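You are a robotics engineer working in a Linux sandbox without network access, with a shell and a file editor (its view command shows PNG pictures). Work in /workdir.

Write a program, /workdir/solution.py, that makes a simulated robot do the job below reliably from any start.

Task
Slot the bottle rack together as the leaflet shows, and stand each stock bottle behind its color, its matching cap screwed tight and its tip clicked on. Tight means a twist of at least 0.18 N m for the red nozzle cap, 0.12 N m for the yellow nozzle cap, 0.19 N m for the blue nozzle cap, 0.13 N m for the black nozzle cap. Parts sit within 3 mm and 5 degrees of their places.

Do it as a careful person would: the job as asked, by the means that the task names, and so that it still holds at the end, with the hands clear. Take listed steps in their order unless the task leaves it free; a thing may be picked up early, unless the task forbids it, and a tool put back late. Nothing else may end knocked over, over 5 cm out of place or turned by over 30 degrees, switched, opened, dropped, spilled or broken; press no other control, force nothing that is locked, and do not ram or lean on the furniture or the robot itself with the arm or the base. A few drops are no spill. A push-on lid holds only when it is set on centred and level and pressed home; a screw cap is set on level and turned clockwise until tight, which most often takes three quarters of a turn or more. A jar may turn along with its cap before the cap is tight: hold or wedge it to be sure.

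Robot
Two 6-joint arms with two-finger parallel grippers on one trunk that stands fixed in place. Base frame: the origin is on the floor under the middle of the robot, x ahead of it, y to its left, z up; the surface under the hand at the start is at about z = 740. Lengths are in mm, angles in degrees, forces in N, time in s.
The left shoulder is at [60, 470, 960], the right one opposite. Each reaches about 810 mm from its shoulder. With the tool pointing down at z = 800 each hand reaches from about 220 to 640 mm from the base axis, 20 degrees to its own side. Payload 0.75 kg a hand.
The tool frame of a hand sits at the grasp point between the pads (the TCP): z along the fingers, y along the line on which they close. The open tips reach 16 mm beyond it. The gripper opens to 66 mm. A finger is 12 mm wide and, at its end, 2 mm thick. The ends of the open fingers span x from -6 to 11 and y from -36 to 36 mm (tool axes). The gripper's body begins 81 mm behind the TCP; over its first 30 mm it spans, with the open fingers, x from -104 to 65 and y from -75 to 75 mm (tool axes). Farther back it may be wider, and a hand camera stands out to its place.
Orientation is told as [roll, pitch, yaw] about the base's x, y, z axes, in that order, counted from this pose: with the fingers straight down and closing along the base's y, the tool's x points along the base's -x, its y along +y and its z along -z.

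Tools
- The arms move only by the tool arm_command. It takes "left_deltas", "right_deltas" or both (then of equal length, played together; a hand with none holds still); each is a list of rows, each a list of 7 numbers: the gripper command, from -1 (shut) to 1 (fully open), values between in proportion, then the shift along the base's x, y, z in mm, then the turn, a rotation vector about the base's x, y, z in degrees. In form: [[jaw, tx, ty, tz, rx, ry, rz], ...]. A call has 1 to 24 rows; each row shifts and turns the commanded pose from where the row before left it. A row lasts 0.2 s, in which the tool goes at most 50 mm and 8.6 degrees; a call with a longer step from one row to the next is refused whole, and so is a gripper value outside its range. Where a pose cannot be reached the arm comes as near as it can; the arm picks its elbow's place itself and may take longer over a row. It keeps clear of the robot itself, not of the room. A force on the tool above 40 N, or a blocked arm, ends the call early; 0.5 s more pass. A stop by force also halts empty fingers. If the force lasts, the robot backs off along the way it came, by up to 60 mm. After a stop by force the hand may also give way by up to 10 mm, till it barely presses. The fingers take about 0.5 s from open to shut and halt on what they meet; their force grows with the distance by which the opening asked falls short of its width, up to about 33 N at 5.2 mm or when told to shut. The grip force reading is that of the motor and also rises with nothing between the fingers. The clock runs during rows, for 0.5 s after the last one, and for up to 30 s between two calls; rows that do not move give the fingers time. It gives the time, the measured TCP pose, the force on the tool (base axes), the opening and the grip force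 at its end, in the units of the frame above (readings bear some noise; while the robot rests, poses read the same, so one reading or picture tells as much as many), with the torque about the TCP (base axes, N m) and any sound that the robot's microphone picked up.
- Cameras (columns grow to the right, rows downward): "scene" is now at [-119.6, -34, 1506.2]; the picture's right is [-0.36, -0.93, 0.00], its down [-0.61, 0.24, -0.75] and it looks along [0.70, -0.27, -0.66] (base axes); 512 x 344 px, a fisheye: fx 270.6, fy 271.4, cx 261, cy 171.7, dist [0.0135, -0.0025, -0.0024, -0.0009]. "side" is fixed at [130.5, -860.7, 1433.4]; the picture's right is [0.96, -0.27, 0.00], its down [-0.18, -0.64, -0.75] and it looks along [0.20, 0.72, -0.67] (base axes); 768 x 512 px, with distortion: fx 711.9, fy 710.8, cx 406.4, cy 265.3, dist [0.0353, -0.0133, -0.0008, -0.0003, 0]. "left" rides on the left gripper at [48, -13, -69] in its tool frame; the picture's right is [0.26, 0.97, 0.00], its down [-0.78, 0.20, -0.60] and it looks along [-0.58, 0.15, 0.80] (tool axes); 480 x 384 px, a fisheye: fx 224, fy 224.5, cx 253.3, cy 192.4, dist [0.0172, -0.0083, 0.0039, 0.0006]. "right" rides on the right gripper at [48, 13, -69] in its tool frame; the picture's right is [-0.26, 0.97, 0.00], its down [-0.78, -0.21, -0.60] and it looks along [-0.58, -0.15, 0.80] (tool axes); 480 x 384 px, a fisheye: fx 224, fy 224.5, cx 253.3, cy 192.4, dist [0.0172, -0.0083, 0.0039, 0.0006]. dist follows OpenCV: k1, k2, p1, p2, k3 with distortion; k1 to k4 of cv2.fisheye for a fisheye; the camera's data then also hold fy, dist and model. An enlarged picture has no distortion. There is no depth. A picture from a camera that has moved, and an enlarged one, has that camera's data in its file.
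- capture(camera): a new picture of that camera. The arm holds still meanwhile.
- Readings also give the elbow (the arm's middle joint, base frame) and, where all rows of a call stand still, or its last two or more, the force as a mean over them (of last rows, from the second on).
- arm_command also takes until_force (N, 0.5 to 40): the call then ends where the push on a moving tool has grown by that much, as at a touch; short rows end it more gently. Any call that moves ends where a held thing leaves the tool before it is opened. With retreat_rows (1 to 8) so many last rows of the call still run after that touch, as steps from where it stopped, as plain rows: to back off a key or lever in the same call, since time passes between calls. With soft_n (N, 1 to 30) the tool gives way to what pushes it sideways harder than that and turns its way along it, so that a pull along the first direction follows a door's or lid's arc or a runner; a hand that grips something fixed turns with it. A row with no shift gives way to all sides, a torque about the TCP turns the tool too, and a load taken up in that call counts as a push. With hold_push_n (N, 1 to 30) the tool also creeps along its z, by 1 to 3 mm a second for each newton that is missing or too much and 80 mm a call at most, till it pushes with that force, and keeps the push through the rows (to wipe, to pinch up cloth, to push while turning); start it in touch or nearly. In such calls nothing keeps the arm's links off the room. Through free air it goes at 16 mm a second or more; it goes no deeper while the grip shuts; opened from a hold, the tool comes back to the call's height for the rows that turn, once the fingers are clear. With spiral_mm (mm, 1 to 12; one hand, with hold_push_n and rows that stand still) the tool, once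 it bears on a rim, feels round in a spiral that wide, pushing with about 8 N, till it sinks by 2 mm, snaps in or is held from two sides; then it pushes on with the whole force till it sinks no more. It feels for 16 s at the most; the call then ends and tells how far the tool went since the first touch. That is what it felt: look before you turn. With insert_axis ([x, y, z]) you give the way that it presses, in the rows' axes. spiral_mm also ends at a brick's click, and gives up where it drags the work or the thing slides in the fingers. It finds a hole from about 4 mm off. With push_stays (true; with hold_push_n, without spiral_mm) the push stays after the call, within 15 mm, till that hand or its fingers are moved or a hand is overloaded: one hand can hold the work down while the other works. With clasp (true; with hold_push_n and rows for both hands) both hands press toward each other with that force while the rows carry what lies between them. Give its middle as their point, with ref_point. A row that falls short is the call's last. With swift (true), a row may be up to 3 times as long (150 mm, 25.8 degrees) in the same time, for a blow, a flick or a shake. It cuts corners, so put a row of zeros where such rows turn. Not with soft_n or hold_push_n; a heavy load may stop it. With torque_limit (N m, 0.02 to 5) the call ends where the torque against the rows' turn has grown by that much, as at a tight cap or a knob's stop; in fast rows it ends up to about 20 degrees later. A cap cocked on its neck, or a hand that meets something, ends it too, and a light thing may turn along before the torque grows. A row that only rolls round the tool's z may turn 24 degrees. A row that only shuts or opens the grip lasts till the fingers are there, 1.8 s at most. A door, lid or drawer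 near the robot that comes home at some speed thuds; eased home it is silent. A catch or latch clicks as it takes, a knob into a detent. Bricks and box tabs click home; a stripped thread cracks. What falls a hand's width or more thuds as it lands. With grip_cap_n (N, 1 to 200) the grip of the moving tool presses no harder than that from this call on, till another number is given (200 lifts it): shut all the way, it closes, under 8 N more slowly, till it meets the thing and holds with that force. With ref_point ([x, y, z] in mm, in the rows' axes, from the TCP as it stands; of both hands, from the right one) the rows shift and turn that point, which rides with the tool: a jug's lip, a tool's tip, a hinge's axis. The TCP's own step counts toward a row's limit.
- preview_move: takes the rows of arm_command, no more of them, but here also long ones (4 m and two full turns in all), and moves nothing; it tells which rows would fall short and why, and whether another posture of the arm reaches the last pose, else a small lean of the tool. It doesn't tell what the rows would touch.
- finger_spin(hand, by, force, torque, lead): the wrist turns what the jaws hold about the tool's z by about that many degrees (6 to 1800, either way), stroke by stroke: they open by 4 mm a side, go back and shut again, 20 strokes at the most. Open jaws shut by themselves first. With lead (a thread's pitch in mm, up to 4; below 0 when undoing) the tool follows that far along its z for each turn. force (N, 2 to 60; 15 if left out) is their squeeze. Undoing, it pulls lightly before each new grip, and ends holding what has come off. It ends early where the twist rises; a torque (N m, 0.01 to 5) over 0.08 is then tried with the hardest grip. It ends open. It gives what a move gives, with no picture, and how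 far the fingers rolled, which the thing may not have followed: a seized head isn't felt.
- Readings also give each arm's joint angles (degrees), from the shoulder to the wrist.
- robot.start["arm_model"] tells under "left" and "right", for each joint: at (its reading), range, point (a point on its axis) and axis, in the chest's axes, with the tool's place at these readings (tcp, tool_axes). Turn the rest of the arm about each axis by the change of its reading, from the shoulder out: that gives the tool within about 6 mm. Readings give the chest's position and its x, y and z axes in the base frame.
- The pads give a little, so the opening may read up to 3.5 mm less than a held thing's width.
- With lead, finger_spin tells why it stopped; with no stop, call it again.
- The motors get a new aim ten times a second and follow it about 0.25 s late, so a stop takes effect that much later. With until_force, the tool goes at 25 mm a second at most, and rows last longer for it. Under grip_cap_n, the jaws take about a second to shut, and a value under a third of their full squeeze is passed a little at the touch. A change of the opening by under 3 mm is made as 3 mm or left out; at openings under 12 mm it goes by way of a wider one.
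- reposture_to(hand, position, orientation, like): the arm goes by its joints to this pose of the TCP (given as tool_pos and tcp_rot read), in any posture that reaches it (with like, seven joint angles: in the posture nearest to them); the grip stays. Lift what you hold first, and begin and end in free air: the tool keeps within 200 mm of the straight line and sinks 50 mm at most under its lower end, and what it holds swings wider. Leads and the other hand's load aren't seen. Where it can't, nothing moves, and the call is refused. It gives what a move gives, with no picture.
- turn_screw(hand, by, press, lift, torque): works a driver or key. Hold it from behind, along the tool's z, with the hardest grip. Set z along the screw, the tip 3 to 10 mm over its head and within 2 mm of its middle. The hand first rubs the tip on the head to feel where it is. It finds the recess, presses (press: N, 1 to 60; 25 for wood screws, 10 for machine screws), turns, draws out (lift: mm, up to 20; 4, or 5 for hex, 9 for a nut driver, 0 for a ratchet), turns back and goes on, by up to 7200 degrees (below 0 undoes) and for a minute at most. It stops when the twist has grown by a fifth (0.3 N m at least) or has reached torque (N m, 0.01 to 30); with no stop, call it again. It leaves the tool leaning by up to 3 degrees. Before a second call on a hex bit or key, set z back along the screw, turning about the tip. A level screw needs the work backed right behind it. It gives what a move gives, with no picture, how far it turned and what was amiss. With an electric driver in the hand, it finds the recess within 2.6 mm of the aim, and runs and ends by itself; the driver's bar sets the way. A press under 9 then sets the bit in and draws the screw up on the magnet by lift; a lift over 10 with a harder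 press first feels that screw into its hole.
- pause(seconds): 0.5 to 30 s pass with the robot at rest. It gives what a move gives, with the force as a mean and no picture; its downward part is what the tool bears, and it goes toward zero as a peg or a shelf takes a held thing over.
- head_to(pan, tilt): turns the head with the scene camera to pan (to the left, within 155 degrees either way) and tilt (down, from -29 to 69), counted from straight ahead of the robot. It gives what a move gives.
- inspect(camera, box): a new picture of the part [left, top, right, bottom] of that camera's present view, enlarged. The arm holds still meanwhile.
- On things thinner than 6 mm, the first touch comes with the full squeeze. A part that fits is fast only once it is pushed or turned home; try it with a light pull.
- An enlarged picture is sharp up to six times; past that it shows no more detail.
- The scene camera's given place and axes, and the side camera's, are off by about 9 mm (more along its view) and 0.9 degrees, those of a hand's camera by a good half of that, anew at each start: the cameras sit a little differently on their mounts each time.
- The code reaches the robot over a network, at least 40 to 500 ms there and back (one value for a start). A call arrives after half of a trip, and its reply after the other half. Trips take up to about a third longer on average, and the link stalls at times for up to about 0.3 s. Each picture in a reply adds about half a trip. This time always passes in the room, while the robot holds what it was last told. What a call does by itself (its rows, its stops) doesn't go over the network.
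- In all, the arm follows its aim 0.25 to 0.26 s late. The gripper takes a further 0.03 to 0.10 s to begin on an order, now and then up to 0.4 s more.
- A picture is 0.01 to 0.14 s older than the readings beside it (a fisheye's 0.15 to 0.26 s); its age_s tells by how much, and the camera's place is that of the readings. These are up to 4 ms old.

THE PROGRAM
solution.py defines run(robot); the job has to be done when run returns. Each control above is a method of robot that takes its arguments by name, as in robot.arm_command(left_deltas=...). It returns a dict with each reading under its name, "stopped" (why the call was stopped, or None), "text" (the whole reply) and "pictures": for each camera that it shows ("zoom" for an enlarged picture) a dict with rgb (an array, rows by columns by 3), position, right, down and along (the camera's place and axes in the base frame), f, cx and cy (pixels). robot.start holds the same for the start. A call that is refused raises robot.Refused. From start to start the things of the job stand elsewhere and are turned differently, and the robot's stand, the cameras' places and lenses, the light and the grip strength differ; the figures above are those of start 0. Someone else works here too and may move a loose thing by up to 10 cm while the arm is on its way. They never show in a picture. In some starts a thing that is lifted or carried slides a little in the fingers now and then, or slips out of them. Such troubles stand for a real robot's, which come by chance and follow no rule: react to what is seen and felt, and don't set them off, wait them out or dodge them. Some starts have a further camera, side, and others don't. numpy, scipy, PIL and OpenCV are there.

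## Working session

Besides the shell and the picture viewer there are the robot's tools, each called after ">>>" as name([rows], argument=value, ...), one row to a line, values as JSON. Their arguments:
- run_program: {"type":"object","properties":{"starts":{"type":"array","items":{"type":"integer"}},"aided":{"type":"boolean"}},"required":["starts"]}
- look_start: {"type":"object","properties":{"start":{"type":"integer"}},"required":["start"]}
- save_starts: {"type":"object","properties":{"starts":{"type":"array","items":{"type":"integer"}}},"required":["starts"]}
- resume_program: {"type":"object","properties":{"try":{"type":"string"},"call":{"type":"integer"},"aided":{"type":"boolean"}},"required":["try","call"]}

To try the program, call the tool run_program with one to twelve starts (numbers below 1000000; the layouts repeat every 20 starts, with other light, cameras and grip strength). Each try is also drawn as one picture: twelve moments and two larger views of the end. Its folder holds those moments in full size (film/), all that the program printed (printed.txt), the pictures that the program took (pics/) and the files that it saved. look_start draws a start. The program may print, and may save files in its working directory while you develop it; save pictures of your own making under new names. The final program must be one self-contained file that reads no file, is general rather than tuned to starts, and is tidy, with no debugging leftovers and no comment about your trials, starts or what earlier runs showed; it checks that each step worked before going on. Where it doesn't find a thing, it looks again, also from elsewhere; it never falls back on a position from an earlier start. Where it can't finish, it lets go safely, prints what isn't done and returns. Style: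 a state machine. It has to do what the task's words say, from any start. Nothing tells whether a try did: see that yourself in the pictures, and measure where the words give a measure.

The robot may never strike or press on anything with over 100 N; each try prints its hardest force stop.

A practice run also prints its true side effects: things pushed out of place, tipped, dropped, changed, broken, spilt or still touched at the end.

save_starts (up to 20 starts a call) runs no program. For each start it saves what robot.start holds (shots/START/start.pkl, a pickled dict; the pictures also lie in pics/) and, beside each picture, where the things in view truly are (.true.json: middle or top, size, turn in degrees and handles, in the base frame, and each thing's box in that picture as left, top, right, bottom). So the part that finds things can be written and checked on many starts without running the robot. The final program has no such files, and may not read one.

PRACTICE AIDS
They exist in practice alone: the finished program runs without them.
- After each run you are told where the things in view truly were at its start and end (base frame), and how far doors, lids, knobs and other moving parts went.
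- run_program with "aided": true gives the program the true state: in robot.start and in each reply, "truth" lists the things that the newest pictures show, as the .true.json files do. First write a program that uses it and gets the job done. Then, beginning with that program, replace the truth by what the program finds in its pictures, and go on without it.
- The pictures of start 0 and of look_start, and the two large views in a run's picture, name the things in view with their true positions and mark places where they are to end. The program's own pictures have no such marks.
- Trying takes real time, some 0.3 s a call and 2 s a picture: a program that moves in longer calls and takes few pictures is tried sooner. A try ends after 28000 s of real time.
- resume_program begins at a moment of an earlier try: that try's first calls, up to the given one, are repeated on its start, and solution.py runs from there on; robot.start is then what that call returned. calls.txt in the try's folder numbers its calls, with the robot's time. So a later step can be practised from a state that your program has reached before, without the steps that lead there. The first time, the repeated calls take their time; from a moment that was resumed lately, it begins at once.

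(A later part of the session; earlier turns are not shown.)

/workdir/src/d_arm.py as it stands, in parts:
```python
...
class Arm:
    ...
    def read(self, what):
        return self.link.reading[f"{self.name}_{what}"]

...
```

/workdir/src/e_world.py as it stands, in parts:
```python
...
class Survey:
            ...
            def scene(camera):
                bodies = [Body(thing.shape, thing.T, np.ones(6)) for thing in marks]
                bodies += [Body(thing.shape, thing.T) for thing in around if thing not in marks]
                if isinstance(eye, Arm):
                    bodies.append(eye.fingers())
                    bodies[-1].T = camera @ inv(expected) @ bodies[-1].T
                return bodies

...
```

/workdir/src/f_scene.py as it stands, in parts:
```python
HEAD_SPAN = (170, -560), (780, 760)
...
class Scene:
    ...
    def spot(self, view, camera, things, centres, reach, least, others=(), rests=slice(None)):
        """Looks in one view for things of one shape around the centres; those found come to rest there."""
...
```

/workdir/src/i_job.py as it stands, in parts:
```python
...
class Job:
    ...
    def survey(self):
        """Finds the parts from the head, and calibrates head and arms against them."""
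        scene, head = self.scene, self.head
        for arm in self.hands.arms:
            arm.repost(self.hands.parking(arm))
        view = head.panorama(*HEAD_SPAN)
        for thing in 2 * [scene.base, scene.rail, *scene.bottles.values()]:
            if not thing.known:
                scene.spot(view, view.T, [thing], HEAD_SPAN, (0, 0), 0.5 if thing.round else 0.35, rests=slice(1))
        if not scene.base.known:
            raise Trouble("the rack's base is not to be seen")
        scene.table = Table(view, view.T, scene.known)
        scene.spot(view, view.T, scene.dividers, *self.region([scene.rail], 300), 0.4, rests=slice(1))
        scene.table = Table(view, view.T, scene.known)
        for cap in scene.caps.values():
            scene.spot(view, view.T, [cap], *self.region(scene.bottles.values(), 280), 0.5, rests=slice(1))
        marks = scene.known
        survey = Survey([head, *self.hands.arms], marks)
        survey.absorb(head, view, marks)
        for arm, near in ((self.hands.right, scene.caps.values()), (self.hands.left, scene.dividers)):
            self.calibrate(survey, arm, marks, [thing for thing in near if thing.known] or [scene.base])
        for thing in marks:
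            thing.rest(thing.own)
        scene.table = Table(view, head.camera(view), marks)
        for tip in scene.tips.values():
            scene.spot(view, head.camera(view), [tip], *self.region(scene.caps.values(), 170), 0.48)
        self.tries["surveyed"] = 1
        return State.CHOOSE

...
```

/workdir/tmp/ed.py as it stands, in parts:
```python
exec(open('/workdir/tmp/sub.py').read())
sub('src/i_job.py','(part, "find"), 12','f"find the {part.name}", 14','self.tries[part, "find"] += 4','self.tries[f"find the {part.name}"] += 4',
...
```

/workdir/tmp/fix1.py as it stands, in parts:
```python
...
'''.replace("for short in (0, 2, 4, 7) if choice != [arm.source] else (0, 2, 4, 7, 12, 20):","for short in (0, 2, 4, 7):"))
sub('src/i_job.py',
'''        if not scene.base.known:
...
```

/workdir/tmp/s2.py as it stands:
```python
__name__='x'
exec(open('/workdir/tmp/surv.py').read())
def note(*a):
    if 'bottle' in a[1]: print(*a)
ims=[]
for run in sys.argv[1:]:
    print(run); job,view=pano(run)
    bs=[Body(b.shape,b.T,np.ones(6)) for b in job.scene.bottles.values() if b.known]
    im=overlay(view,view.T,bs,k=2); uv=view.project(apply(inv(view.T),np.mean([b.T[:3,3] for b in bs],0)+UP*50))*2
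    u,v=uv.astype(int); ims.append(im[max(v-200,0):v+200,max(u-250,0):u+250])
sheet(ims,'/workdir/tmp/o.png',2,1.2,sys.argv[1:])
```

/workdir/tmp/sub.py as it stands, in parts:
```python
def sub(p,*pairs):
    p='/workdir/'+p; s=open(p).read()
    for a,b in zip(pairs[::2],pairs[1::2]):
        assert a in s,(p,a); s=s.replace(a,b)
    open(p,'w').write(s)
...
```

```bash
cd /workdir && cat src/c_vision.py && cat tmp/surv.py
```

```text
# ---------------------------------------------------------------- pictures

class View:
    """One picture with its lens; T is the camera's place as the robot reports it."""

    def __init__(self, picture, cast=(0.0, 0.0)):
        self.rgb = np.ascontiguousarray(picture["rgb"])
        self.height, self.width = self.rgb.shape[:2]
        u, _, vt = np.linalg.svd(np.c_[picture["right"], picture["down"], picture["along"]])
        self.T = pose(picture["position"], u @ vt)
        self.focal = vec(picture["f"], picture.get("fy", picture["f"]))
        self.centre = vec(picture["cx"], picture["cy"])
        self.fisheye = picture.get("model") == "fisheye"
        self.dist = np.array(picture["dist"], float) if self.fisheye else None
        smooth = cv2.GaussianBlur(self.rgb.astype(np.float32), (0, 0), 0.6)
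        red, green, blue = np.moveaxis(np.log(smooth + 8), 2, 0)
        light = (red + green + blue) / 3
        level = float(np.percentile(light[::3, ::3], 90))
        features = [red - green - cast[0], blue - green - cast[1], light - level]
        self.features = np.dstack(features).astype(np.float32)
        self.tones = smooth

    def bent(self, theta):
        s = theta * theta
        k = self.dist
        return theta * (1 + s * (k[0] + s * (k[1] + s * (k[2] + s * k[3]))))

    def project(self, P):
        """Pixels of points given in the camera's frame."""
        if self.fisheye:
            r = np.hypot(P[..., 0], P[..., 1]) + 1e-9
            scale = self.bent(np.minimum(np.arctan2(r, P[..., 2]), 1.5)) / r
        else:
            scale = 1 / np.maximum(P[..., 2], 1e-3)
        return P[..., :2] * scale[..., None] * self.focal + self.centre

    def rays(self, uv):
        xy = (np.asarray(uv, float) - self.centre) / self.focal
        r = np.hypot(xy[..., 0], xy[..., 1]) + 1e-9
        theta = np.arctan(r)
        if self.fisheye:
            theta = r.copy()
            for _ in range(4):
                theta += r - self.bent(theta)
        return np.concatenate([xy * (np.sin(theta) / r)[..., None], np.cos(theta)[..., None]], -1)

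    def shows(self, uv, margin=3):
        inside = (uv[..., 0] >= margin) & (uv[..., 0] < self.width - margin)
        inside &= (uv[..., 1] >= margin) & (uv[..., 1] < self.height - margin)
        if self.fisheye and self.width < 500:
            inside &= np.linalg.norm(uv - self.centre, axis=-1) < 228 - margin
        return inside

    def sample(self, image, uv):
        grid = uv.reshape(-1, uv.shape[-2], 2).astype(np.float32)
        out = cv2.remap(image, grid[..., 0], grid[..., 1], cv2.INTER_LINEAR, borderMode=cv2.BORDER_REPLICATE)
        return out.reshape(*uv.shape[:-1], -1)

    def odds(self):
        return material_odds(self.features, self.tones > 246)

    def pixel(self, uv):
        """Row and column of the nearest pixel."""
        u, v = np.moveaxis(np.rint(uv).astype(int), -1, 0)
        return np.clip(v, 0, self.height - 1), np.clip(u, 0, self.width - 1)

    def odds_at(self, uv, material):
        return self.odds[(*self.pixel(uv), material)]


# Mean and spread of each material in log(red/green), log(blue/green) and log brightness.
PALETTE = np.array([
    [0.20, -0.33, -0.30, 0.09, 0.13, 0.40],
    [0.30, -0.18, -1.10, 0.13, 0.10, 0.40],
    [1.15, 0.00, -0.95, 0.35, 0.18, 0.50],
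    [0.20, -1.40, -0.70, 0.15, 0.50, 0.50],
    [-0.55, 0.70, -0.80, 0.25, 0.30, 0.50],
    [0.00, 0.00, -1.35, 0.075, 0.085, 0.55],
    [0.01, -0.02, -0.15, 0.04, 0.06, 0.35],
    [-0.08, 0.07, -0.35, 0.04, 0.05, 0.30]], np.float32)


def material_odds(features, burnt):
    """For each pixel, the chance of each material; a burnt-out channel gives only a bound."""
    out = np.empty(features.shape[:2] + (len(PALETTE),), np.float32)
    glare = np.nonzero(burnt.any(-1))
    red, green, blue = burnt[glare].T
    may_be_higher, may_be_lower = np.c_[red, blue, red & False], np.c_[green, green, red | True]
    for k, row in enumerate(PALETTE):
        miss = (features - row[:3]) / row[3:]
        out[..., k] = (1 + (miss ** 2).sum(-1) / 6) ** -4.5 / row[3:].prod()
        miss = miss[glare]
        miss = np.where(np.where(miss < 0, may_be_higher, may_be_lower), 0.3 * miss, miss)
        out[..., k][glare] = (1 + (miss ** 2).sum(-1) / 6) ** -4.5 * (1.0 if k in (PINE, WHITE) else 0.1)
    return out / out.sum(-1, keepdims=True)


def colour_cast(picture):
    """The camera's tint, taken from the bright, nearly grey pixels."""
    view = View(picture)
    a, b, light = view.features[view.tones.max(-1) < 250].T
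    bright = light > np.percentile(light, 80)
    tint = vec(0.03, -0.05)
    for reach in (0.2, 0.12, 0.06):
        grey = bright & (np.hypot(a - tint[0], b - tint[1]) < reach)
        if grey.sum() > 50:
            tint = vec(np.median(a[grey]), np.median(b[grey]))
    return tint


# ---------------------------------------------------------------- fitting models to pictures

class Body:
    """Rigidly joined shapes at the pose T. `spread` is the doubt about that pose, in mm and
    degrees along the base axes, or None for a body that only hides others."""

    def __init__(self, parts, T, spread=None, rides=False):
        self.parts = parts if isinstance(parts, list) else [(parts, np.eye(4))]
        self.T, self.rides = T.copy(), rides
        self.spread = None if spread is None else np.array(spread, float)
        self.seen, self.agreement, self.doubt = 0, 0.0, None


def trace(bodies, eye, rays):
    """Distance, material, normal and body index of what each ray meets first."""
    depth, material = np.full(len(rays), np.inf), np.full(len(rays), OPEN)
    normal, owner = np.zeros((len(rays), 3)), np.full(len(rays), -1)
    for index, body in enumerate(bodies):
        for shape, place in body.parts:
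            T = body.T @ place
            to_middle = apply(T, shape.middle) - eye
            gap = to_middle @ to_middle - shape.radius ** 2
            near = np.flatnonzero(rays @ to_middle > math.sqrt(gap)) if gap > 0 else np.arange(len(rays))
            if len(near):
                t, m, n = shape.cast(apply(inv(T), eye), rays[near] @ T[:3, :3])
                first = t < depth[near]
                hit = near[first]
                depth[hit], material[hit], normal[hit], owner[hit] = t[first], m[first], n[first] @ T[:3, :3].T, index
    return depth, material, normal, owner


def visible_edges(view, camera, bodies, index, spacing=4.0, most=700):
    """Points of a body's edges that the view shows, with the materials on their two sides."""
    body, eye, to_camera = bodies[index], camera[:3, 3], inv(camera)
    points, tangents = [], []
    for shape, place in body.parts:
        T = body.T @ place
        p, t = shape.outline(apply(inv(T), eye))
        points.append(apply(T, p))
        tangents.append(t @ T[:3, :3].T)
    P, tangent = np.vstack(points), np.vstack(tangents)
    local = apply(to_camera, P)
    uv = view.project(local)
    along = view.project(apply(to_camera, P + tangent)) - uv
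    length = np.linalg.norm(along, axis=1) + 1e-9
    share = np.minimum(length / spacing, 1) * view.shows(uv) * (local[:, 2] > 5)
    share *= min(1, 2 * most / max(share.sum(), 1))
    keep = np.flatnonzero(np.diff(np.floor(np.r_[0, np.cumsum(share)])) > 0)
    P, uv = P[keep], uv[keep]
    across = np.c_[-along[keep, 1], along[keep, 0]] / length[keep, None]
    distance = np.linalg.norm(P - eye, axis=1)
    reach = np.maximum(1.3, 0.75 * view.focal[0] / distance)[:, None]
    rays = view.rays(np.vstack([uv - reach * across, uv + reach * across])) @ camera[:3, :3].T
    depth, material, normal, owner = (a.reshape(2, len(P), *a.shape[1:]) for a in trace(bodies, eye, rays))
    facing = np.abs((normal * rays.reshape(2, len(P), 3)).sum(-1))
    rim = (facing < 0.35) & (owner[::-1] != index)
    on_body = (owner == index) & (np.abs(depth - distance) < np.where(rim, 25, 12))
    clear = (depth > distance - 1.5) | (on_body & (rim | (depth > distance - 6)))
    painted = (owner == index).all(0) & (facing < 0.3).any(0)
    crease = ((material[0] != material[1]) & ~painted) | ((normal[0] * normal[1]).sum(-1) < 0.6)
    ends = rays.reshape(2, len(P), 3) * np.minimum(depth, 1e4)[..., None]
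    crease |= (np.abs(((ends[0] - ends[1]) * normal).sum(-1)) > 1.5).any(0)
    glancing = (material == SHEEN) | ((material == WALNUT) & (facing < 0.22))
    material[glancing] = SHEEN
    material[(material == BLACK) & (normal[..., 2] > 0.98)] = MOTLEY
    good = (on_body & ~glancing).any(0) & clear.all(0) & crease
    low, high = np.sort(material[:, good], axis=0)
    faint = (low >= WHITE) & ((high != MOTLEY) | (low != WHITE))
    return {"local": apply(inv(body.T), P[good]), "across": across[good], "material": material[:, good],
            "rise": normal[1, good, 2] - normal[0, good, 2], "say": np.where(faint, 0.15, 1.0)}


def edge_evidence(view, uv, edges, reach):
    """How much each offset along the normals looks like the expected edge."""
    across, (left, right) = edges["across"], edges["material"]
    offsets = np.arange(-reach - 3, reach + 3.5)
    line = uv[:, None] + offsets[:, None] * across[:, None]
    sideways = across[:, None, ::-1] * (1, -1)
    tones = sum(view.sample(view.tones, line + k * sideways) for k in (-1, 0, 1)) / 3
    change = (tones[:, 4:-2] - tones[:, 2:-4]) / ((tones[:, 5:-1] + tones[:, 1:-5]) / 2 + 12)
    light = change.mean(-1)
    strength = np.sqrt(light ** 2 + 2.0 * ((change - light[..., None]) ** 2).sum(-1))
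    steep = np.linalg.norm(tones[:, 4:-2] - tones[:, 2:-4], axis=-1)

    def fits(own, other):
        chance = view.odds_at(line, np.minimum(np.where(own == OPEN, other, own), TABLE)[:, None])
        anything = np.where(own == OPEN, other, own) >= SHEEN
        return np.where(anything[:, None], 0.7, np.where((own == OPEN)[:, None], 1 - chance, chance))

    before, after = fits(left, right), fits(right, left)
    sides = (0.06 + (before[:, :-6] + before[:, 1:-5]) / 2) * (0.06 + (after[:, 6:] + after[:, 5:-1]) / 2)
    same = (left == right)[:, None]
    wrong_way = same & (np.abs(edges["rise"]) > 0.6)[:, None] & (light * edges["rise"][:, None] < 0)
    score = sides * np.where(wrong_way, 0.3, 1.0) * strength / (strength + 0.12) * np.where(same, 0.7, 1.0)
    peak = np.zeros_like(steep, bool)
    peak[:, 1:-1] = (steep[:, 1:-1] >= steep[:, :-2]) & (steep[:, 1:-1] > steep[:, 2:])
    peak &= (strength > 0.03) & view.shows(line[:, 3:-3], 2)
    curve = np.ones_like(steep)
    curve[:, 1:-1] = 2 * steep[:, 1:-1] - steep[:, :-2] - steep[:, 2:]
    place = offsets[3:-3] + np.gradient(steep, axis=1) / np.maximum(curve, 1e-6)
    return np.where(peak, score, 0.0), np.where(peak, place, 0.0)


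def snugness(view, camera, bodies, index):
    """How finely a body's edges lie on those in the view, from 0 to 1."""
    edges = visible_edges(view, camera, bodies, index, spacing=1.5)
    if not len(edges["local"]):
        return 0.0
    score, place = edge_evidence(view, view.project(apply(inv(camera) @ bodies[index].T, edges["local"])), edges, 3)
    return float((np.exp(-0.5 * (place / 0.6) ** 2) * (score > 0.1)).max(1).mean())


def skew_rows(gradient, arm):
    """Derivative of gradient . dP for a shift (mm) and a turn (degrees) with lever `arm`."""
    return np.c_[gradient, np.radians(np.cross(arm, gradient))]


def nudged(T, step, pivot):
    R = turn(step[3:])
    return pose(pivot + R @ (T[:3, 3] - pivot) + step[:3], R @ T[:3, :3])


def deviation(T, reference):
    return np.r_[T[:3, 3] - reference[:3, 3], rotvec(T[:3, :3] @ reference[:3, :3].T)]


def refine(views, camera, bodies, doubt=None, reaches=(8, 4, 2.5), anchors=None, noise=1.0):
    """Moves the camera and the free bodies until their edges lie on those in the views. `doubt` is the
    covariance of the camera, or of the camera and all free bodies. Returns the camera's pose and the
    new covariance of all of them; each free body gets its pose and a verdict."""
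    free = [k for k, body in enumerate(bodies) if body.spread is not None]
    anchors = list(anchors or [camera] + [bodies[k].T for k in free])
    size = 6 * (len(free) + 1)
    prior = np.diag(np.concatenate([np.full(6, 1e-3)] + [bodies[k].spread for k in free]) ** 2)
    if doubt is not None:
        prior[:len(doubt), :len(doubt)] = doubt
    prior = np.linalg.inv(prior)
    normal = prior
    for reach in reaches:
        found = []
        for k in free:
            bodies[k].seen, bodies[k].agreement = 0, 0.0
        for view in views:
            zoom = max(1.0, view.focal[0] / 400) if len(views) > 1 else 1.0
            for slot, k in enumerate(free, 1):
                edges = visible_edges(view, camera, bodies, k)
                if len(edges["local"]):
                    uv = view.project(apply(inv(camera) @ bodies[k].T, edges["local"]))
                    evidence = edge_evidence(view, uv, edges, math.ceil(reach * zoom) + 1)
                    found.append((view, zoom, slot, edges, uv, *evidence))
        for width in reach * vec(0.6, 0.45, 0.3, 0.25):
            normal = prior.copy()
            poses = [camera] + [bodies[k].T for k in free]
            offset = np.concatenate([deviation(T, anchor) for T, anchor in zip(poses, anchors)])
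            pull = -prior @ offset
            verdicts = []
            for view, zoom, slot, edges, uv, score, place in found:
                body, across = bodies[free[slot - 1]], edges["across"]
                P = apply(body.T, edges["local"])
                local = apply(inv(camera), P)
                now = view.project(local)
                miss = place - ((now - uv) * across).sum(1)[:, None]
                weight = score * np.exp(-0.5 * (miss / (width * zoom)) ** 2)
                rows, best = np.arange(len(P)), weight.argmax(1)
                miss, trust = miss[rows, best], weight[rows, best] / (weight.sum(1) + 0.08)
                agrees = (np.abs(miss) < 1.5 * zoom) & (score[rows, best] > 0.1)
                verdicts.append((body, np.maximum(edges["say"], agrees).sum(), agrees.sum()))
                gradient = np.stack([((view.project(local + 0.01 * e) - now) * across).sum(1) for e in np.eye(3)], 1)
                gradient = gradient @ camera[:3, :3].T / 0.01
                J = np.zeros((len(P), size))
                J[:, 6 * slot:6 * slot + 6] = skew_rows(gradient, P - body.T[:3, 3])
                if not body.rides:
                    J[:, :6] = -skew_rows(gradient, P - camera[:3, 3])
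                w = trust / (noise * zoom * max(1.0, width)) ** 2
                normal += (J.T * w) @ J
                pull += (J.T * w) @ miss
            step = np.linalg.solve(normal, pull)
            for slot, k in enumerate(free, 1):
                bodies[k].T = nudged(bodies[k].T, step[6 * slot:6 * slot + 6], bodies[k].T[:3, 3])
            moved = nudged(camera, step[:6], camera[:3, 3])
            carry = moved @ inv(camera)
            for k, body in enumerate(bodies):
                if body.rides:
                    body.T = carry @ body.T
                    if k in free:
                        anchors[free.index(k) + 1] = carry @ anchors[free.index(k) + 1]
            camera = moved
        for body, count, matched in verdicts:
            body.agreement = (body.agreement * body.seen + matched) / (body.seen + count)
            body.seen += count
    covariance = np.linalg.inv(normal)
    for slot, k in enumerate(free, 1):
        bodies[k].doubt = covariance[6 * slot:6 * slot + 6, 6 * slot:6 * slot + 6]
    return camera, covariance


def patches(view, camera, bodies, indices, count=260):
    """Points just inside the outlines of some bodies (sign 1) and just outside (sign -1)."""
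    points, materials, signs = [], [], []
    for k in indices:
        edges = visible_edges(view, camera, bodies, k)
        P = apply(bodies[k].T, edges["local"])
        if not len(P):
            continue
        uv, distance = view.project(apply(inv(camera), P)), np.linalg.norm(P - camera[:3, 3], axis=1)
        scale = np.maximum(view.focal[0] / distance, 1.0)[:, None]
        for side in (-1, 1):
            for mm in (1.5, 5.0):
                rays = view.rays(uv + side * mm * scale * edges["across"]) @ camera[:3, :3].T
                depth, material, _, owner = trace(bodies, camera[:3, 3], rays)
                own = edges["material"][int(side < 0)]
                inside = (owner == k) & (material < WHITE)
                outside = (owner < 0) & (own < WHITE)
                use = inside | outside
                points.append((camera[:3, 3] + rays * np.where(inside, depth, distance)[:, None])[use])
                materials.append(np.where(inside, material, own)[use])
                signs.append(np.where(inside, 1.0, -1.0)[use])
    if not points or not sum(map(len, points)):
        return np.zeros((0, 3)), np.zeros(0, int), np.zeros(0)
    points, materials, signs = np.vstack(points), np.concatenate(materials), np.concatenate(signs)
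    keep = np.random.default_rng(0).permutation(len(points))[:count]
    return points[keep], materials[keep], signs[keep]


def search(view, camera, marks, pivot, doubt, rounds=5, tries=900):
    """The shift and turn about `pivot`, drawn from the covariance `doubt`, that best lays the
    marks on their colours; and the share of marks that then agree."""
    points, materials, signs = marks
    if len(points) < 8:
        return np.zeros(6), 0.0
    rng = np.random.default_rng(1)
    weights = np.where(signs > 0, 1 / max((signs > 0).sum(), 1), -1 / max((signs < 0).sum(), 1))
    root, inverse = np.linalg.cholesky(doubt), np.linalg.inv(doubt)
    parents, scale = np.zeros((1, 6)), 1.0
    for _ in range(rounds):
        steps = parents[rng.integers(len(parents), size=tries)] + scale * rng.standard_normal((tries, 6)) @ root.T
        steps[:len(parents)] = parents
        R = Rotation.from_rotvec(steps[:, 3:], degrees=True).as_matrix()
        moved = (points - pivot) @ R.transpose(0, 2, 1) + (pivot + steps[:, None, :3] - camera[:3, 3])
        uv = view.project((moved @ camera[:3, :3]).astype(np.float32))
        agree = np.where(view.shows(uv, 0), view.odds_at(uv, materials), 0.3) @ weights
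        order = np.argsort(-agree + 0.004 * ((steps @ inverse) * steps).sum(1))
        parents, scale = steps[order[:10]], scale * 0.45
    return parents[0], float(agree[order[0]])


def stencil(shape, T, eye):
    """Marks on the shape as seen from the eye and on a rim around it: points, materials, weights."""
    middle = apply(T, shape.middle)
    ahead = unit(middle - eye)
    right = unit(np.cross(ahead, UP + (1e-3, 0, 0)))
    axes = np.array([right, np.cross(ahead, right)])
    offsets = apply(T, shape.outline(apply(inv(T), eye))[0]) - eye
    flat = offsets @ axes.T * (np.linalg.norm(middle - eye) / np.maximum(offsets @ ahead, 20))[:, None]
    step = max(1.5, math.sqrt(np.ptp(flat, axis=0).prod() / 400))
    ticks = [np.arange(low - 2.5 * step, high + 2.6 * step, step) for low, high in zip(flat.min(0), flat.max(0))]
    grid = np.dstack(np.meshgrid(*ticks))
    beside = (middle + grid @ axes).reshape(-1, 3)
    rays = (beside - eye) / np.linalg.norm(beside - eye, axis=1, keepdims=True)
    depth, material, _ = shape.cast(apply(inv(T), eye), rays @ T[:3, :3])
    hit = np.isfinite(depth)
    rim = (cv2.dilate(hit.reshape(grid.shape[:2]).astype(np.uint8), np.ones((5, 5))).ravel() > 0) & ~hit
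    rng = np.random.default_rng(0)
    on, off = rng.permutation(np.flatnonzero(hit & (material <= WHITE)))[:70], rng.permutation(np.flatnonzero(rim))[:50]
    points = np.vstack([eye + rays[on] * depth[on, None], beside[off]])
    weights = np.where(material[on] == WHITE, 0.4, 1.0)
    return (points, np.r_[material[on], np.full(len(off), shape.material)],
            np.r_[weights / max(weights.sum(), 1), np.full(len(off), -1 / max(len(off), 1))])


def hidden_by(view, camera, bodies, coarse=3):
    """The pixels that the bodies cover."""
    uv = np.dstack(np.meshgrid(np.arange(0, view.width, coarse), np.arange(0, view.height, coarse))) + (coarse - 1) / 2
    depth = trace(bodies, camera[:3, 3], view.rays(uv.reshape(-1, 2)) @ camera[:3, :3].T)[0]
    mask = cv2.dilate(np.isfinite(depth).reshape(uv.shape[:2]).astype(np.uint8), np.ones((2, 2)), anchor=(0, 0))
    return np.kron(mask, np.ones((coarse, coarse), np.uint8))[:view.height, :view.width] > 0


def candidates(view, camera, shape, rest, spots, hidden, most):
    """The poses, of a shape that rests on the spots in any heading, that best match the colours."""
    eye, to_camera = camera[:3, 3], inv(camera).astype(np.float32)
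    rng = np.random.default_rng(0)

    def chance(points, materials):
        uv = view.project(points.astype(np.float32) @ to_camera[:3, :3].T + to_camera[:3, 3])
        v, u = view.pixel(uv)
        return np.where(view.shows(uv, 0) & ~hidden[v, u], view.odds[v, u, materials], 0.12)

    def polished(spot, yaw):
        points, materials, weights = stencil(shape, pose(spot, rot_z(yaw)) @ rest, eye)
        best, spread = np.zeros(3), (stride, stride, 180 / turns * (turns > 1))
        for scale in (1.0, 0.5, 0.25):
            tries = np.vstack([best, best + scale * rng.standard_normal((90, 3)) * spread])
            turned = ((points - spot) @ (1, 1j, 0)) * np.exp(1j * np.radians(tries[:, 2:]))
            flat = turned + tries[:, :1] + 1j * tries[:, 1:2]
            moved = np.dstack([flat.real + spot[0], flat.imag + spot[1], np.broadcast_to(points[:, 2], flat.shape)])
            scores = chance(moved, materials) @ weights
            best = tries[scores.argmax()]
        return scores.max(), spot + (best[0], best[1], 0), yaw + best[2]

    def distinct(found, count):
        best = []
        for score, spot, yaw in sorted(found, key=lambda item: -item[0]):
            apart = (np.linalg.norm(spot - s) > 0.3 * shape.radius + 4 or abs(wrap(yaw - y)) > 100 for _, s, y in best)
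            if len(best) < count and all(apart):
                best.append((score, spot, yaw))
        return best

    def promising():
        """The spots at which the shape's middle would show in its colour."""
        inner = shape.middle + 0.7 * (shape.points[::len(shape.points) // 16] - shape.middle)
        probes = spots[:, None] + apply(rest, inner) * (0.15, 0.15, 1)
        paints = {shape.material} | {label[4] for label in getattr(shape, "labels", ())[1:]}
        promise = sum(chance(probes, paint) - 0.12 * (paint != shape.material) for paint in paints).mean(1)
        good = spots[promise > min(0.3, 0.6 * promise.max(initial=0) + 0.05) - 0.12 * (len(paints) - 1)]
        return good[rng.permutation(len(good))[:1500]]

    stride, upright = spot_stride(shape), isinstance(shape, Turned) and rest[2, 2] > 0.99
    turns = 1 if upright else int(np.clip(shape.radius / 2, 16, 40))
    spots = spots if upright and WHITE in shape.materials else promising()
    if not len(spots):
        return []
    cells = np.floor(spots[:, :2] / (0.35 * np.linalg.norm(spots.mean(0) - eye)))
    found = []
    for cell in np.unique(cells, axis=0):
        here = spots[(cells == cell).all(1)]
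        for yaw in np.arange(turns) * 360 / turns:
            points, materials, weights = stencil(shape, pose(here.mean(0), rot_z(yaw)) @ rest, eye)
            scores = chance(here[:, None] + (points - here.mean(0)), materials) @ weights
            found += [(scores[k], here[k], yaw) for k in np.argsort(-scores)[:most] if scores[k] > 0.1]
    found = [polished(spot, yaw) for _, spot, yaw in distinct(found, 2 * most + 10)]
    return [pose(spot, rot_z(yaw)) @ rest for _, spot, yaw in distinct(found, most)]


def peg_beside(view, camera, body, floor, reach=24.0, cell=0.4):
    """The foot of a peg near the body, seen as a small pale blob with edges all round; or None."""
    steps = np.arange(-reach, reach, cell)
    x, y, _ = apply(body.T, body.parts[0][0].middle)
    grid = np.dstack([*np.meshgrid(x + steps, y + steps), np.full((len(steps), len(steps)), floor + 0.8 * PEG_HEIGHT)])
    looks = view.sample(view.features, view.project(apply(inv(camera), grid)))
    rays = (grid - camera[:3, 3]).reshape(-1, 3)
    rays /= np.linalg.norm(rays, axis=1, keepdims=True)
    hidden = trace([body], camera[:3, 3], rays)[3].reshape(looks.shape[:2]) >= 0
    hidden |= (np.abs(looks - np.median(looks, axis=(0, 1))) > (0.25, 0.25, 1.0)).any(-1)
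    room = cell * cv2.distanceTransform(np.uint8(~hidden), cv2.DIST_L2, 5)
    free = np.float32(room > 1.5)

    def around(image, mm):
        return cv2.GaussianBlur(image * free, (0, 0), mm / cell) / (cv2.GaussianBlur(free, (0, 0), mm / cell) + 0.1)

    u, v = (np.clip(slope - around(slope, 2.0), -0.08, 0.08) for slope in np.gradient(looks[..., 2], cell))
    uu, uv, vv = (around(product, 1.6) for product in (u * u, u * v, v * v))
    roundness = ((uu + vv) / 2 - np.hypot((uu - vv) / 2, uv)) * (room > 2)
    peak = grid[np.unravel_index(roundness.argmax(), roundness.shape)]
    blob = (roundness > 0.4 * roundness.max()) & (np.linalg.norm(grid - peak, axis=2) < 2.5 * PEG_RADIUS)
    return vec(*grid[blob].mean(0)[:2], floor) if roundness.max() > 0.035 ** 2 else None


def spot_stride(shape):
    return float(np.clip(shape.radius / 10, 2.5, 10.0))
"""offline head survey of a run: pano(run) -> job, view"""
exec(open('/workdir/tmp/st.py').read())
def note(*a): pass
class Replay:
    class Refused(Exception): pass
    def __init__(s,run):
        s.run='/workdir/runs/'+run; n=int(run.split('start')[1])
        s.start=pickle.load(open(f'/workdir/shots/{n%20}/start.pkl','rb'))
        s.start['pictures']['scene']=load(s.run+'/pics/000_scene.png')
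        key=lambda g:int(os.path.basename(g).split('_')[0])
        s.zs=sorted(glob.glob(s.run+'/pics/*zoom.png'),key=key); s.sc=sorted(glob.glob(s.run+'/pics/*scene.png'),key=key)[1]
    def head_to(s,**k): return {}
    def capture(s,camera): return dict(pictures={camera:load(s.sc)})
    def inspect(s,**k): return dict(pictures=dict(zoom=load(s.zs.pop(0))))
def pano(run):
    job=Job(Replay(run)); scene=job.scene
    view=job.head.panorama(*HEAD_SPAN)
    for thing in 2*[scene.base,scene.rail,*scene.bottles.values()]:
        if not thing.known: scene.spot(view,view.T,[thing],HEAD_SPAN,(0,0),0.5 if thing.round else 0.35,rests=slice(1))
    scene.table=Table(view,view.T,scene.known)
    scene.spot(view,view.T,scene.dividers,*job.region([scene.rail],300),0.4,rests=slice(1))
    scene.table=Table(view,view.T,scene.known)
    for cap in scene.caps.values(): scene.spot(view,view.T,[cap],*job.region(scene.bottles.values(),280),0.5,rests=slice(1))
    scene.table=Table(view,view.T,scene.known)
    return job,view
def tablemap(job,view,places=(),k=2):
    tb=job.scene.table
    xs,ys=(np.arange(tb.LOW[j],tb.HIGH[j],tb.CELL) for j in (0,1))
    grid=np.dstack([*np.meshgrid(xs,ys,indexing='ij'),np.full((len(xs),len(ys)),TABLE_TOP)])
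    im=view.sample(view.rgb,view.project(apply(inv(view.T),grid)))[:,:,::-1].copy()
    im=cv2.resize(im,None,fx=k,fy=k); m=cv2.resize(tb.bare.astype(np.uint8),None,fx=k,fy=k,interpolation=0)
    cv2.drawContours(im,cv2.findContours(m,cv2.RETR_LIST,cv2.CHAIN_APPROX_NONE)[0],-1,(0,255,0),1)
    px=lambda p:(int((p[1]-tb.LOW[1])/tb.CELL*k),int((p[0]-tb.LOW[0])/tb.CELL*k))
    for y,f in zip(ys,tb.far): cv2.circle(im,px((f,y)),1,(0,0,255),-1)
    for T in places: cv2.polylines(im,[np.array([px(p) for p in apply(T,[(-132,-48,0),(132,-48,0),(132,48,0),(-132,48,0)])])],True,(255,0,255),1)
    return im[::-1,::-1].copy()
if __name__=='__main__':
    ims=[]
    for run in sys.argv[1:]:
        job,view=pano(run); pl=job.planner.rack_places()
        print(run,round(job.rack_cost()),[(round(c),*T[:2,3].round().tolist(),round(heading(T[:3,0]))) for c,T in pl[:5]])
        ims.append(tablemap(job,view,[T for _,T in pl[:1]]))
    sheet(ims,'/workdir/tmp/o.png',1 if len(ims)<3 else 2,1.0,sys.argv[1:])
```

```bash
cd /workdir && cat src/e_world.py
```

```text
# ---------------------------------------------------------------- what stands where

TABLE_TOP, MAT_TOP = 740.0, 748.0
TABLE_MIDDLE = vec(380, 0, TABLE_TOP)
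# The robot's own platform stands higher than the table and hides a strip of it from the head.
PLATFORM_FRONT, PLATFORM_TOP, HIDDEN_UP_TO = 172.0, 848.0, 220.0
PLANAR = [0, 1, 5]
CAMERA_SLACK = np.diag(vec(0.5, 0.5, 0.5, 0.15, 0.15, 0.15) ** 2)


def levelled(T, before):
    """The pose T with the height and tilt that the thing had before."""
    change = T[:3, :3] @ before[:3, :3].T
    return pose((T[0, 3], T[1, 3], before[2, 3]), rot_z(heading(change[:, 0])) @ before[:3, :3])


def covariance(spread, R=np.eye(3), lever=np.zeros(3)):
    """The covariance, in the base axes, of a pose that shifts along and turns about the axes R,
    which meet `lever` away from it."""
    axes = block_diag(R, R)
    axes[:3, 3:] = np.radians(np.cross(R.T, lever)).T
    return axes @ np.diag(np.square(spread)) @ axes.T


class Thing:
    """A part of the job. It rests by itself at `own`, or sits on a host at `seat`. `shunned` is
    a line along which the fingers failed to close on it, `peg` the foot of a peg that it lies beside."""

    def __init__(self, kind, colour, shape):
        self.kind, self.colour, self.shape = kind, colour, shape
        self.name = f"{colour} {kind}" if colour else kind
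        self.round = isinstance(shape, Turned)
        self.own = self.resting = self.host = self.seat = self.last_seen = self.shunned = self.peg = None
        self.riders, self.decoys, self.fast = [], [], False

    @property
    def T(self):
        return self.own if self.host is None else self.host.T @ self.seat

    @property
    def middle(self):
        return apply(self.T, self.shape.middle)

    @property
    def stands(self):
        return self.T[2, 2] > 0.9

    @property
    def known(self):
        return self.host.known if self.host else self.own is not None

    @property
    def lineage(self):
        """What carries it, from the table up, and itself."""
        return (self.host.lineage if self.host else []) + [self]

    def put(self, T):
        if self.host is None:
            self.own = T
        else:
            self.seat = inv(self.host.T) @ T

    def rest(self, T):
        self.forget()
        self.own = self.resting = T

    def mount(self, host, seat):
        self.forget()
        self.host, self.seat = host, seat
        host.riders.append(self)

    def fasten(self, seat):
        """Takes it to sit on that seat for good; a bottle keeps its play in the cell."""
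        self.fast, self.resting = True, seat
        self.calm()

    def calm(self):
        """Drops what a picture cannot have told: a thing that rests is level, and one that is fast is on its seat."""
        if self.host is None:
            self.own = levelled(self.own, self.resting)
        elif self.fast:
            self.seat = levelled(self.seat, self.resting) if self.kind == "bottle" else self.resting

    def forget(self):
        if self.known:
            self.last_seen = self.middle
        if self.host is not None:
            self.host.riders.remove(self)
        self.own = self.host = self.shunned = self.peg = None
        self.fast = False

    def lookalikes(self):
        """Poses that are easily taken for the present one."""
        if self.host is None and (self.kind == "divider" or self.round and not self.stands):
            return [nudged(self.T, vec(0, 0, 0, 0, 0, 180), self.middle)]
        return []

    def parts(self, without=()):
        """Its shape and those of all that it carries."""
        return [(self.shape, np.eye(4))] + [(shape, rider.seat @ place) for rider in self.riders if rider not in without
                                            for shape, place in rider.parts(without)]

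    def rests(self):
        """The ways in which it can rest on a level top, with its middle over the origin; standing first."""
        ways = [np.eye(3)] + ([rot_y(90)] if self.round else [] if self.kind == "base" else [rot_x(90), rot_x(-90)])
        return [pose(np.r_[-(R @ self.shape.middle)[:2], -round((self.shape.points @ R[2]).min() - 0.2) if k else 0], R)
                for k, R in enumerate(ways)]


class Table:
    """A map of the bare table top and of the leaflet behind the work, made from a view from the head."""

    CELL, LOW, HIGH = 3.0, vec(150, -600), vec(820, 780)

    def __init__(self, view, camera, things):
        xs, ys = (np.arange(self.LOW[k], self.HIGH[k], self.CELL) for k in (0, 1))
        grid = np.dstack([*np.meshgrid(xs, ys, indexing="ij"), np.full((len(xs), len(ys)), TABLE_TOP)])
        uv = view.project(apply(inv(camera), grid))
        looks = view.sample(cv2.GaussianBlur(view.features, (0, 0), 1.2), uv)
        base = next(thing for thing in things if thing.kind == "base")
        covered = view.sample(hidden_by(view, camera, [Body(base.shape, base.T)], 4).astype(np.float32), uv)[..., 0]
        reach = base.shape.gap(apply(inv(base.T), grid.reshape(-1, 3))).reshape(uv.shape[:2])
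        under = ((cv2.dilate(covered, np.ones((5, 5))) > 0) & (reach < 60)) | (reach < 18)
        miss = looks - np.median(looks[~under & (reach < 70)], axis=0)
        change = cv2.morphologyEx(looks, cv2.MORPH_GRADIENT, np.ones((3, 3))).max(-1)
        even = change < max(0.075, 2.5 * np.median(change[~under & (reach < 70)]))
        bare = even & (np.hypot(miss[..., 0], miss[..., 1]) < 0.09) & (miss[..., 2] > -0.55) & view.shows(uv)
        bare &= grid[..., 0] > HIDDEN_UP_TO
        bare = cv2.morphologyEx((bare | under).astype(np.uint8), cv2.MORPH_OPEN, np.ones((7, 7)))
        _, labels = cv2.connectedComponents(bare, connectivity=4)
        bare = (labels == np.bincount(labels[reach < 10]).argmax()).astype(np.uint8)
        self.bare = cv2.dilate(cv2.morphologyEx(bare, cv2.MORPH_CLOSE, np.ones((9, 9))), np.ones((3, 3))) > 0
        to_edge = cv2.distanceTransform(np.pad(self.bare, 1).astype(np.uint8), cv2.DIST_L2, 5)[1:-1, 1:-1]
        self.space = self.CELL * (to_edge - 0.5)
        last = median_filter(xs[-1 - self.bare[::-1].argmax(0)] * self.bare.any(0), 9)
        foot = np.flatnonzero((last > base.T[0, 3] + 30) & (np.abs(np.roll(last, 6) - np.roll(last, -6)) < 24))
        self.far = np.full(len(ys), self.HIGH[0])
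        if len(foot):
            nearest = foot[np.abs(ys[:, None] - ys[foot]).argmin(1)]
            self.far = np.where(np.abs(ys - ys[nearest]) < 150, last[nearest], self.far)
        for thing in things:
            beside = np.abs(ys - thing.middle[1]) < 40
            self.far[beside] = np.maximum(self.far[beside], thing.middle[0] + 35)

    def index(self, points):
        cell = np.rint((np.asarray(points)[..., :2] - self.LOW) / self.CELL).astype(int)
        return tuple(np.moveaxis(np.clip(cell, 0, np.array(self.bare.shape) - 1), -1, 0))

    def room(self, points):
        """How far the bare top reaches around the points."""
        return self.space[self.index(points)]

    def floor(self, points):
        return np.where(self.bare[self.index(points)], TABLE_TOP, MAT_TOP)

    def before_leaflet(self, points):
        far = self.far[self.index(points)[1]]
        return np.where(far < self.HIGH[0] - 20, far + 0.25 * (points[..., 2] - TABLE_TOP) - points[..., 0], 1e3)


def spots_around(centre, reach, thing):
    """A grid of places for a thing's middle; `reach` is a radius or half the sides of a box."""
    step = spot_stride(thing.shape)
    half = np.ones(2) * reach
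    offsets = np.dstack(np.meshgrid(*[np.arange(-h, h + step, step) for h in half])).reshape(-1, 2)
    if np.isscalar(reach):
        offsets = offsets[np.linalg.norm(offsets, axis=1) <= reach]
    return np.asarray(centre[:2]) + offsets


def find(view, camera, thing, spots, others, rests=None, count=1, hidden=None):
    """The best poses for the thing on the spots, each with a verdict from 0 to 1."""
    hidden = hidden_by(view, camera, others) if hidden is None else hidden
    found = []
    for rest in rests or thing.rests():
        for T in candidates(view, camera, thing.shape, rest, spots, hidden, 2 * count + 4):
            body = Body(thing.shape, T, vec(6, 6, 0.5, 0.3, 0.3, 8))
            refine([view], camera, [body] + others, None, (8, 5, 3, 2.5))
            points, materials, weights = stencil(thing.shape, body.T, camera[:3, 3])
            uv = view.project(apply(inv(camera), points))
            open_to_view = view.shows(uv, 0) & (view.sample(hidden.astype(np.float32), uv[None]).ravel() < 0.5)
            inside = open_to_view & (weights > 0)
            odds = view.odds_at(uv[open_to_view], materials[open_to_view])
            colour = odds @ weights[open_to_view] / max(weights[inside].sum(), 0.5)
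            if body.seen >= 8:
                verdict = math.sqrt(max(colour, 0) * body.agreement * body.seen / (body.seen + 3))
                found.append((verdict, levelled(body.T, T)))
    best = []
    for verdict, T in sorted(found, key=lambda item: -item[0]):
        if all(np.linalg.norm(apply(T, thing.shape.middle) - apply(U, thing.shape.middle)) > 25 for _, U in best):
            best.append((verdict, T))
    return best[:count]


def in_sight(view, camera, T, shape, farthest=1500.0):
    local = apply(inv(camera) @ T, shape.middle)
    distance = np.linalg.norm(local)
    slack = 0.6 * shape.radius * view.focal[0] / max(distance, 1.0)
    return local[2] > -shape.radius and distance < farthest and bool(view.shows(view.project(local), -slack))


def matched(bodies):
    return sum(body.seen * (body.agreement - 0.4) for body in bodies if body.spread is not None)


class Survey:
    """A Kalman filter over the errors of arms and head and the places of the untouched things."""

    def __init__(self, eyes, things):
        self.blocks, spreads = {}, []
        for owner in eyes + things:
            spread = owner.doubt if owner in eyes else vec(30, 30, 6)
            self.blocks[owner] = np.arange(len(spread)) + sum(map(len, spreads))
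            spreads.append(spread)
        self.P = np.diag(np.concatenate(spreads) ** 2)

    def correct(self, H, S, offset, posterior):
        gain = self.P @ H.T @ np.linalg.inv(S)
        step = gain @ offset
        self.P = self.P - gain @ (S - posterior) @ gain.T
        for owner, block in self.blocks.items():
            if isinstance(owner, Thing):
                owner.own = pose(owner.own[:3, 3] + (*step[block][:2], 0), rot_z(step[block][2]) @ owner.own[:3, :3])
            else:
                owner.error = owner.error + step[block]

    def seat_camera(self, arm, view):
        """Finds how the camera sits on the hand, from the outline of the open fingers."""
        block, expected = self.blocks[arm][11:], arm.eye()
        H = np.eye(len(self.P))[block]
        S = H @ self.P @ H.T + 1e-3 * np.eye(6)
        fingers = Body(fingers_shape(round(arm.read("opening"), 1)), np.eye(4), np.full(6, 0.01))
        step, _ = search(view, expected, patches(view, expected, [fingers], [0]), expected[:3, 3], S, rounds=6)
        camera = inv(nudged(np.eye(4), step, expected[:3, 3])) @ expected
        camera, posterior = refine([view], camera, [fingers], S, (6, 3, 2), [expected, np.eye(4)], noise=1.5)
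        if fingers.agreement < 0.5:
            return False
        self.correct(H, S, deviation(camera, expected), posterior[:6, :6])
        return True

    def absorb(self, eye, view, things, farthest=1500.0):
        """Takes in one picture. Returns the things that it confirmed."""
        expected = eye.camera(view)
        around = [thing for thing in things if in_sight(view, expected, thing.T, thing.shape)]
        marks = [thing for thing in around
                 if thing in self.blocks and in_sight(view, expected, thing.T, thing.shape, farthest)]
        lever = np.stack([deviation(eye.camera(view, eye.error + 0.01 * e), expected) / 0.01
                          for e in np.eye(len(eye.error))], 1)
        starts = [expected]
        while marks:
            H = np.zeros((6 * len(marks) + 6, len(self.P)))
            H[:6, self.blocks[eye]] = lever
            for slot, thing in enumerate(marks, 1):
                H[6 * slot + np.array(PLANAR), self.blocks[thing]] = 1
            S = H @ self.P @ H.T + block_diag(CAMERA_SLACK, *[covariance(footing_spread(0.3, 0.2))] * len(marks))

            def scene(camera):
                bodies = [Body(thing.shape, thing.T, np.ones(6)) for thing in marks]
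                bodies += [Body(thing.shape, thing.T) for thing in around if thing not in marks]
                if isinstance(eye, Arm):
                    bodies.append(eye.fingers())
                    bodies[-1].T = camera @ inv(expected) @ bodies[-1].T
                return bodies

            if len(starts) == 1:
                spread = S[:6, :6] + np.diag([S[6, 6], S[7, 7], 1, 0, 0, 0]).clip(0, 150)
                colours = patches(view, expected, scene(expected), range(len(marks)))
                step, _ = search(view, expected, colours, expected[:3, 3], spread, rounds=7)
                starts.append(inv(nudged(np.eye(4), step, expected[:3, 3])) @ expected)
            fits, anchors = [], [expected] + [thing.T for thing in marks]
            for start in starts:
                bodies = scene(start)
                fits.append((bodies, *refine([view], start, bodies, S, (10, 6, 4, 2.5), anchors, noise=2.0)))
            bodies, camera, posterior = max(fits, key=lambda fit: matched(fit[0]))
            good = [thing for thing, body in zip(marks, bodies) if body.seen >= 8 and body.agreement > 0.6]
            if len(good) == len(marks):
                poses = [camera] + [body.T for body in bodies]
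                offset = np.concatenate([deviation(T, anchor) for T, anchor in zip(poses, anchors)])
                if offset @ np.linalg.solve(S, offset) > 60 + 8 * len(marks):
                    return []
                self.correct(H, S, offset, posterior)
                return marks
            marks, starts = good, [camera, expected]
        return []


def footing_spread(shift, twist):
    """How far a standing thing may be from where it is thought to be."""
    return vec(shift, shift, 0.5, 0.3, 0.3, twist)
```

```bash
cd /workdir && export OMP_NUM_THREADS=1 OPENBLAS_NUM_THREADS=1 && cat tmp/sub.py && python - <<'E'
exec(open('tmp/sub.py').read())
sub('src/i_job.py','''        for thing in 2 * [scene.base, scene.rail, *scene.bottles.values()]:
            if not thing.known:
                scene.spot(view, view.T, [thing], HEAD_SPAN, (0, 0), 0.5 if thing.round else 0.35, rests=slice(1))
''','''        for least, thing in itertools.product((0.7, 0.6, 0.5), [scene.base, scene.rail, *scene.bottles.values()]):
            if not thing.known:
                scene.spot(view, view.T, [thing], HEAD_SPAN, (0, 0), least if thing.round else 0.35, rests=slice(1))
''')
s=open('tmp/surv.py').read()
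s=s.replace("for thing in 2*[scene.base,scene.rail,*scene.bottles.values()]:","for least,thing in itertools.product((0.7,0.6,0.5),[scene.base,scene.rail,*scene.bottles.values()]):").replace("0.5 if thing.round else 0.35","least if thing.round else 0.35")
open('tmp/surv.py','w').write(s)
E
cat tmp/st.py; ./build.py dev; time python tmp/s2.py 049_start269 049_start279
```

```text
def sub(p,*pairs):
    p='/workdir/'+p; s=open(p).read()
    for a,b in zip(pairs[::2],pairs[1::2]):
        assert a in s,(p,a); s=s.replace(a,b)
    open(p,'w').write(s)
def between(p,a,b,new):
    p='/workdir/'+p; s=open(p).read(); i=s.index(a); j=s.index(b,i) if b else len(s); open(p,'w').write(s[:i]+new+s[j:])
exec(open('/workdir/tmp/env.py').read())
exec(open('/workdir/exp/dev.py').read())
def note(*a): print(*a)
def seen(*a): pass
def load_state(path):
    name,d=pickle.load(open(path,'rb'))
    class P: start=d['start']; Refused=KeyError
    job=Job(P); restore(job,d); return job
def picture_of(run,n,cam):
    import json
    f=[g for g in glob.glob('/workdir/runs/%s/pics/*_%s.json'%(run,cam)) if int(os.path.basename(g).split('_')[0])==n][0]
    d=json.load(open(f)); d['rgb']=cv2.imread(f[:-4]+'png')[:,:,::-1]; return d
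def run_pictures(run):
    """call number -> picture"""
    import json
    calls=[l.split() for l in open('/workdir/runs/%s/calls.txt'%run)]
    shots=[int(c[0]) for c in calls if c[3] in('capture','inspect')]
    files=sorted([g for g in glob.glob('/workdir/runs/%s/pics/*.json'%run) if not os.path.basename(g).startswith('000') and 'true' not in g],key=lambda g:int(os.path.basename(g).split('_')[0]))
    return dict(zip(shots[-len(files):],files))
def read_picture(f):
    import json
    d=json.load(open(f)); d['rgb']=cv2.imread(f[:-4]+'png')[:,:,::-1]; return d
def place_arm(job,arm,view,opening=66):
    T=view.T@inv(arm.mount); q=arm.chain.solve(T)
    job.link.reading=dict(job.link.reading); r=job.link.reading
    r[arm.name+'_tool_pos']=T[:3,3]; r[arm.name+'_tcp_rot']=pose_angles(T); r[arm.name+'_joint angles']=np.insert(q,2,0); r[arm.name+'_opening']=opening
2931 lines
049_start269
spot red bottle [(0.64, [520.0, -115.0, 748.0], 1)]
spot yellow bottle [(0.89, [432.0, -111.0, 748.0], 1)]
spot blue bottle [(0.58, [501.0, -230.0, 748.0], 1)]
spot black bottle [(0.85, [428.0, -213.0, 748.0], 1)]
spot red bottle [(0.82, [520.0, -115.0, 748.0], 1)]
spot blue bottle [(0.76, [501.0, -230.0, 748.0], 1)]
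049_start279
spot red bottle [(0.69, [536.0, -162.0, 748.0], 1)]
spot yellow bottle [(0.87, [452.0, -161.0, 748.0], 1)]
spot blue bottle [(0.77, [534.0, -262.0, 748.0], 1)]
spot black bottle [(0.86, [449.0, -261.0, 748.0], 1)]
spot red bottle [(0.83, [536.0, -162.0, 748.0], 1)]
real	1m10.614s
user	0m44.898s
sys	0m15.650s
```

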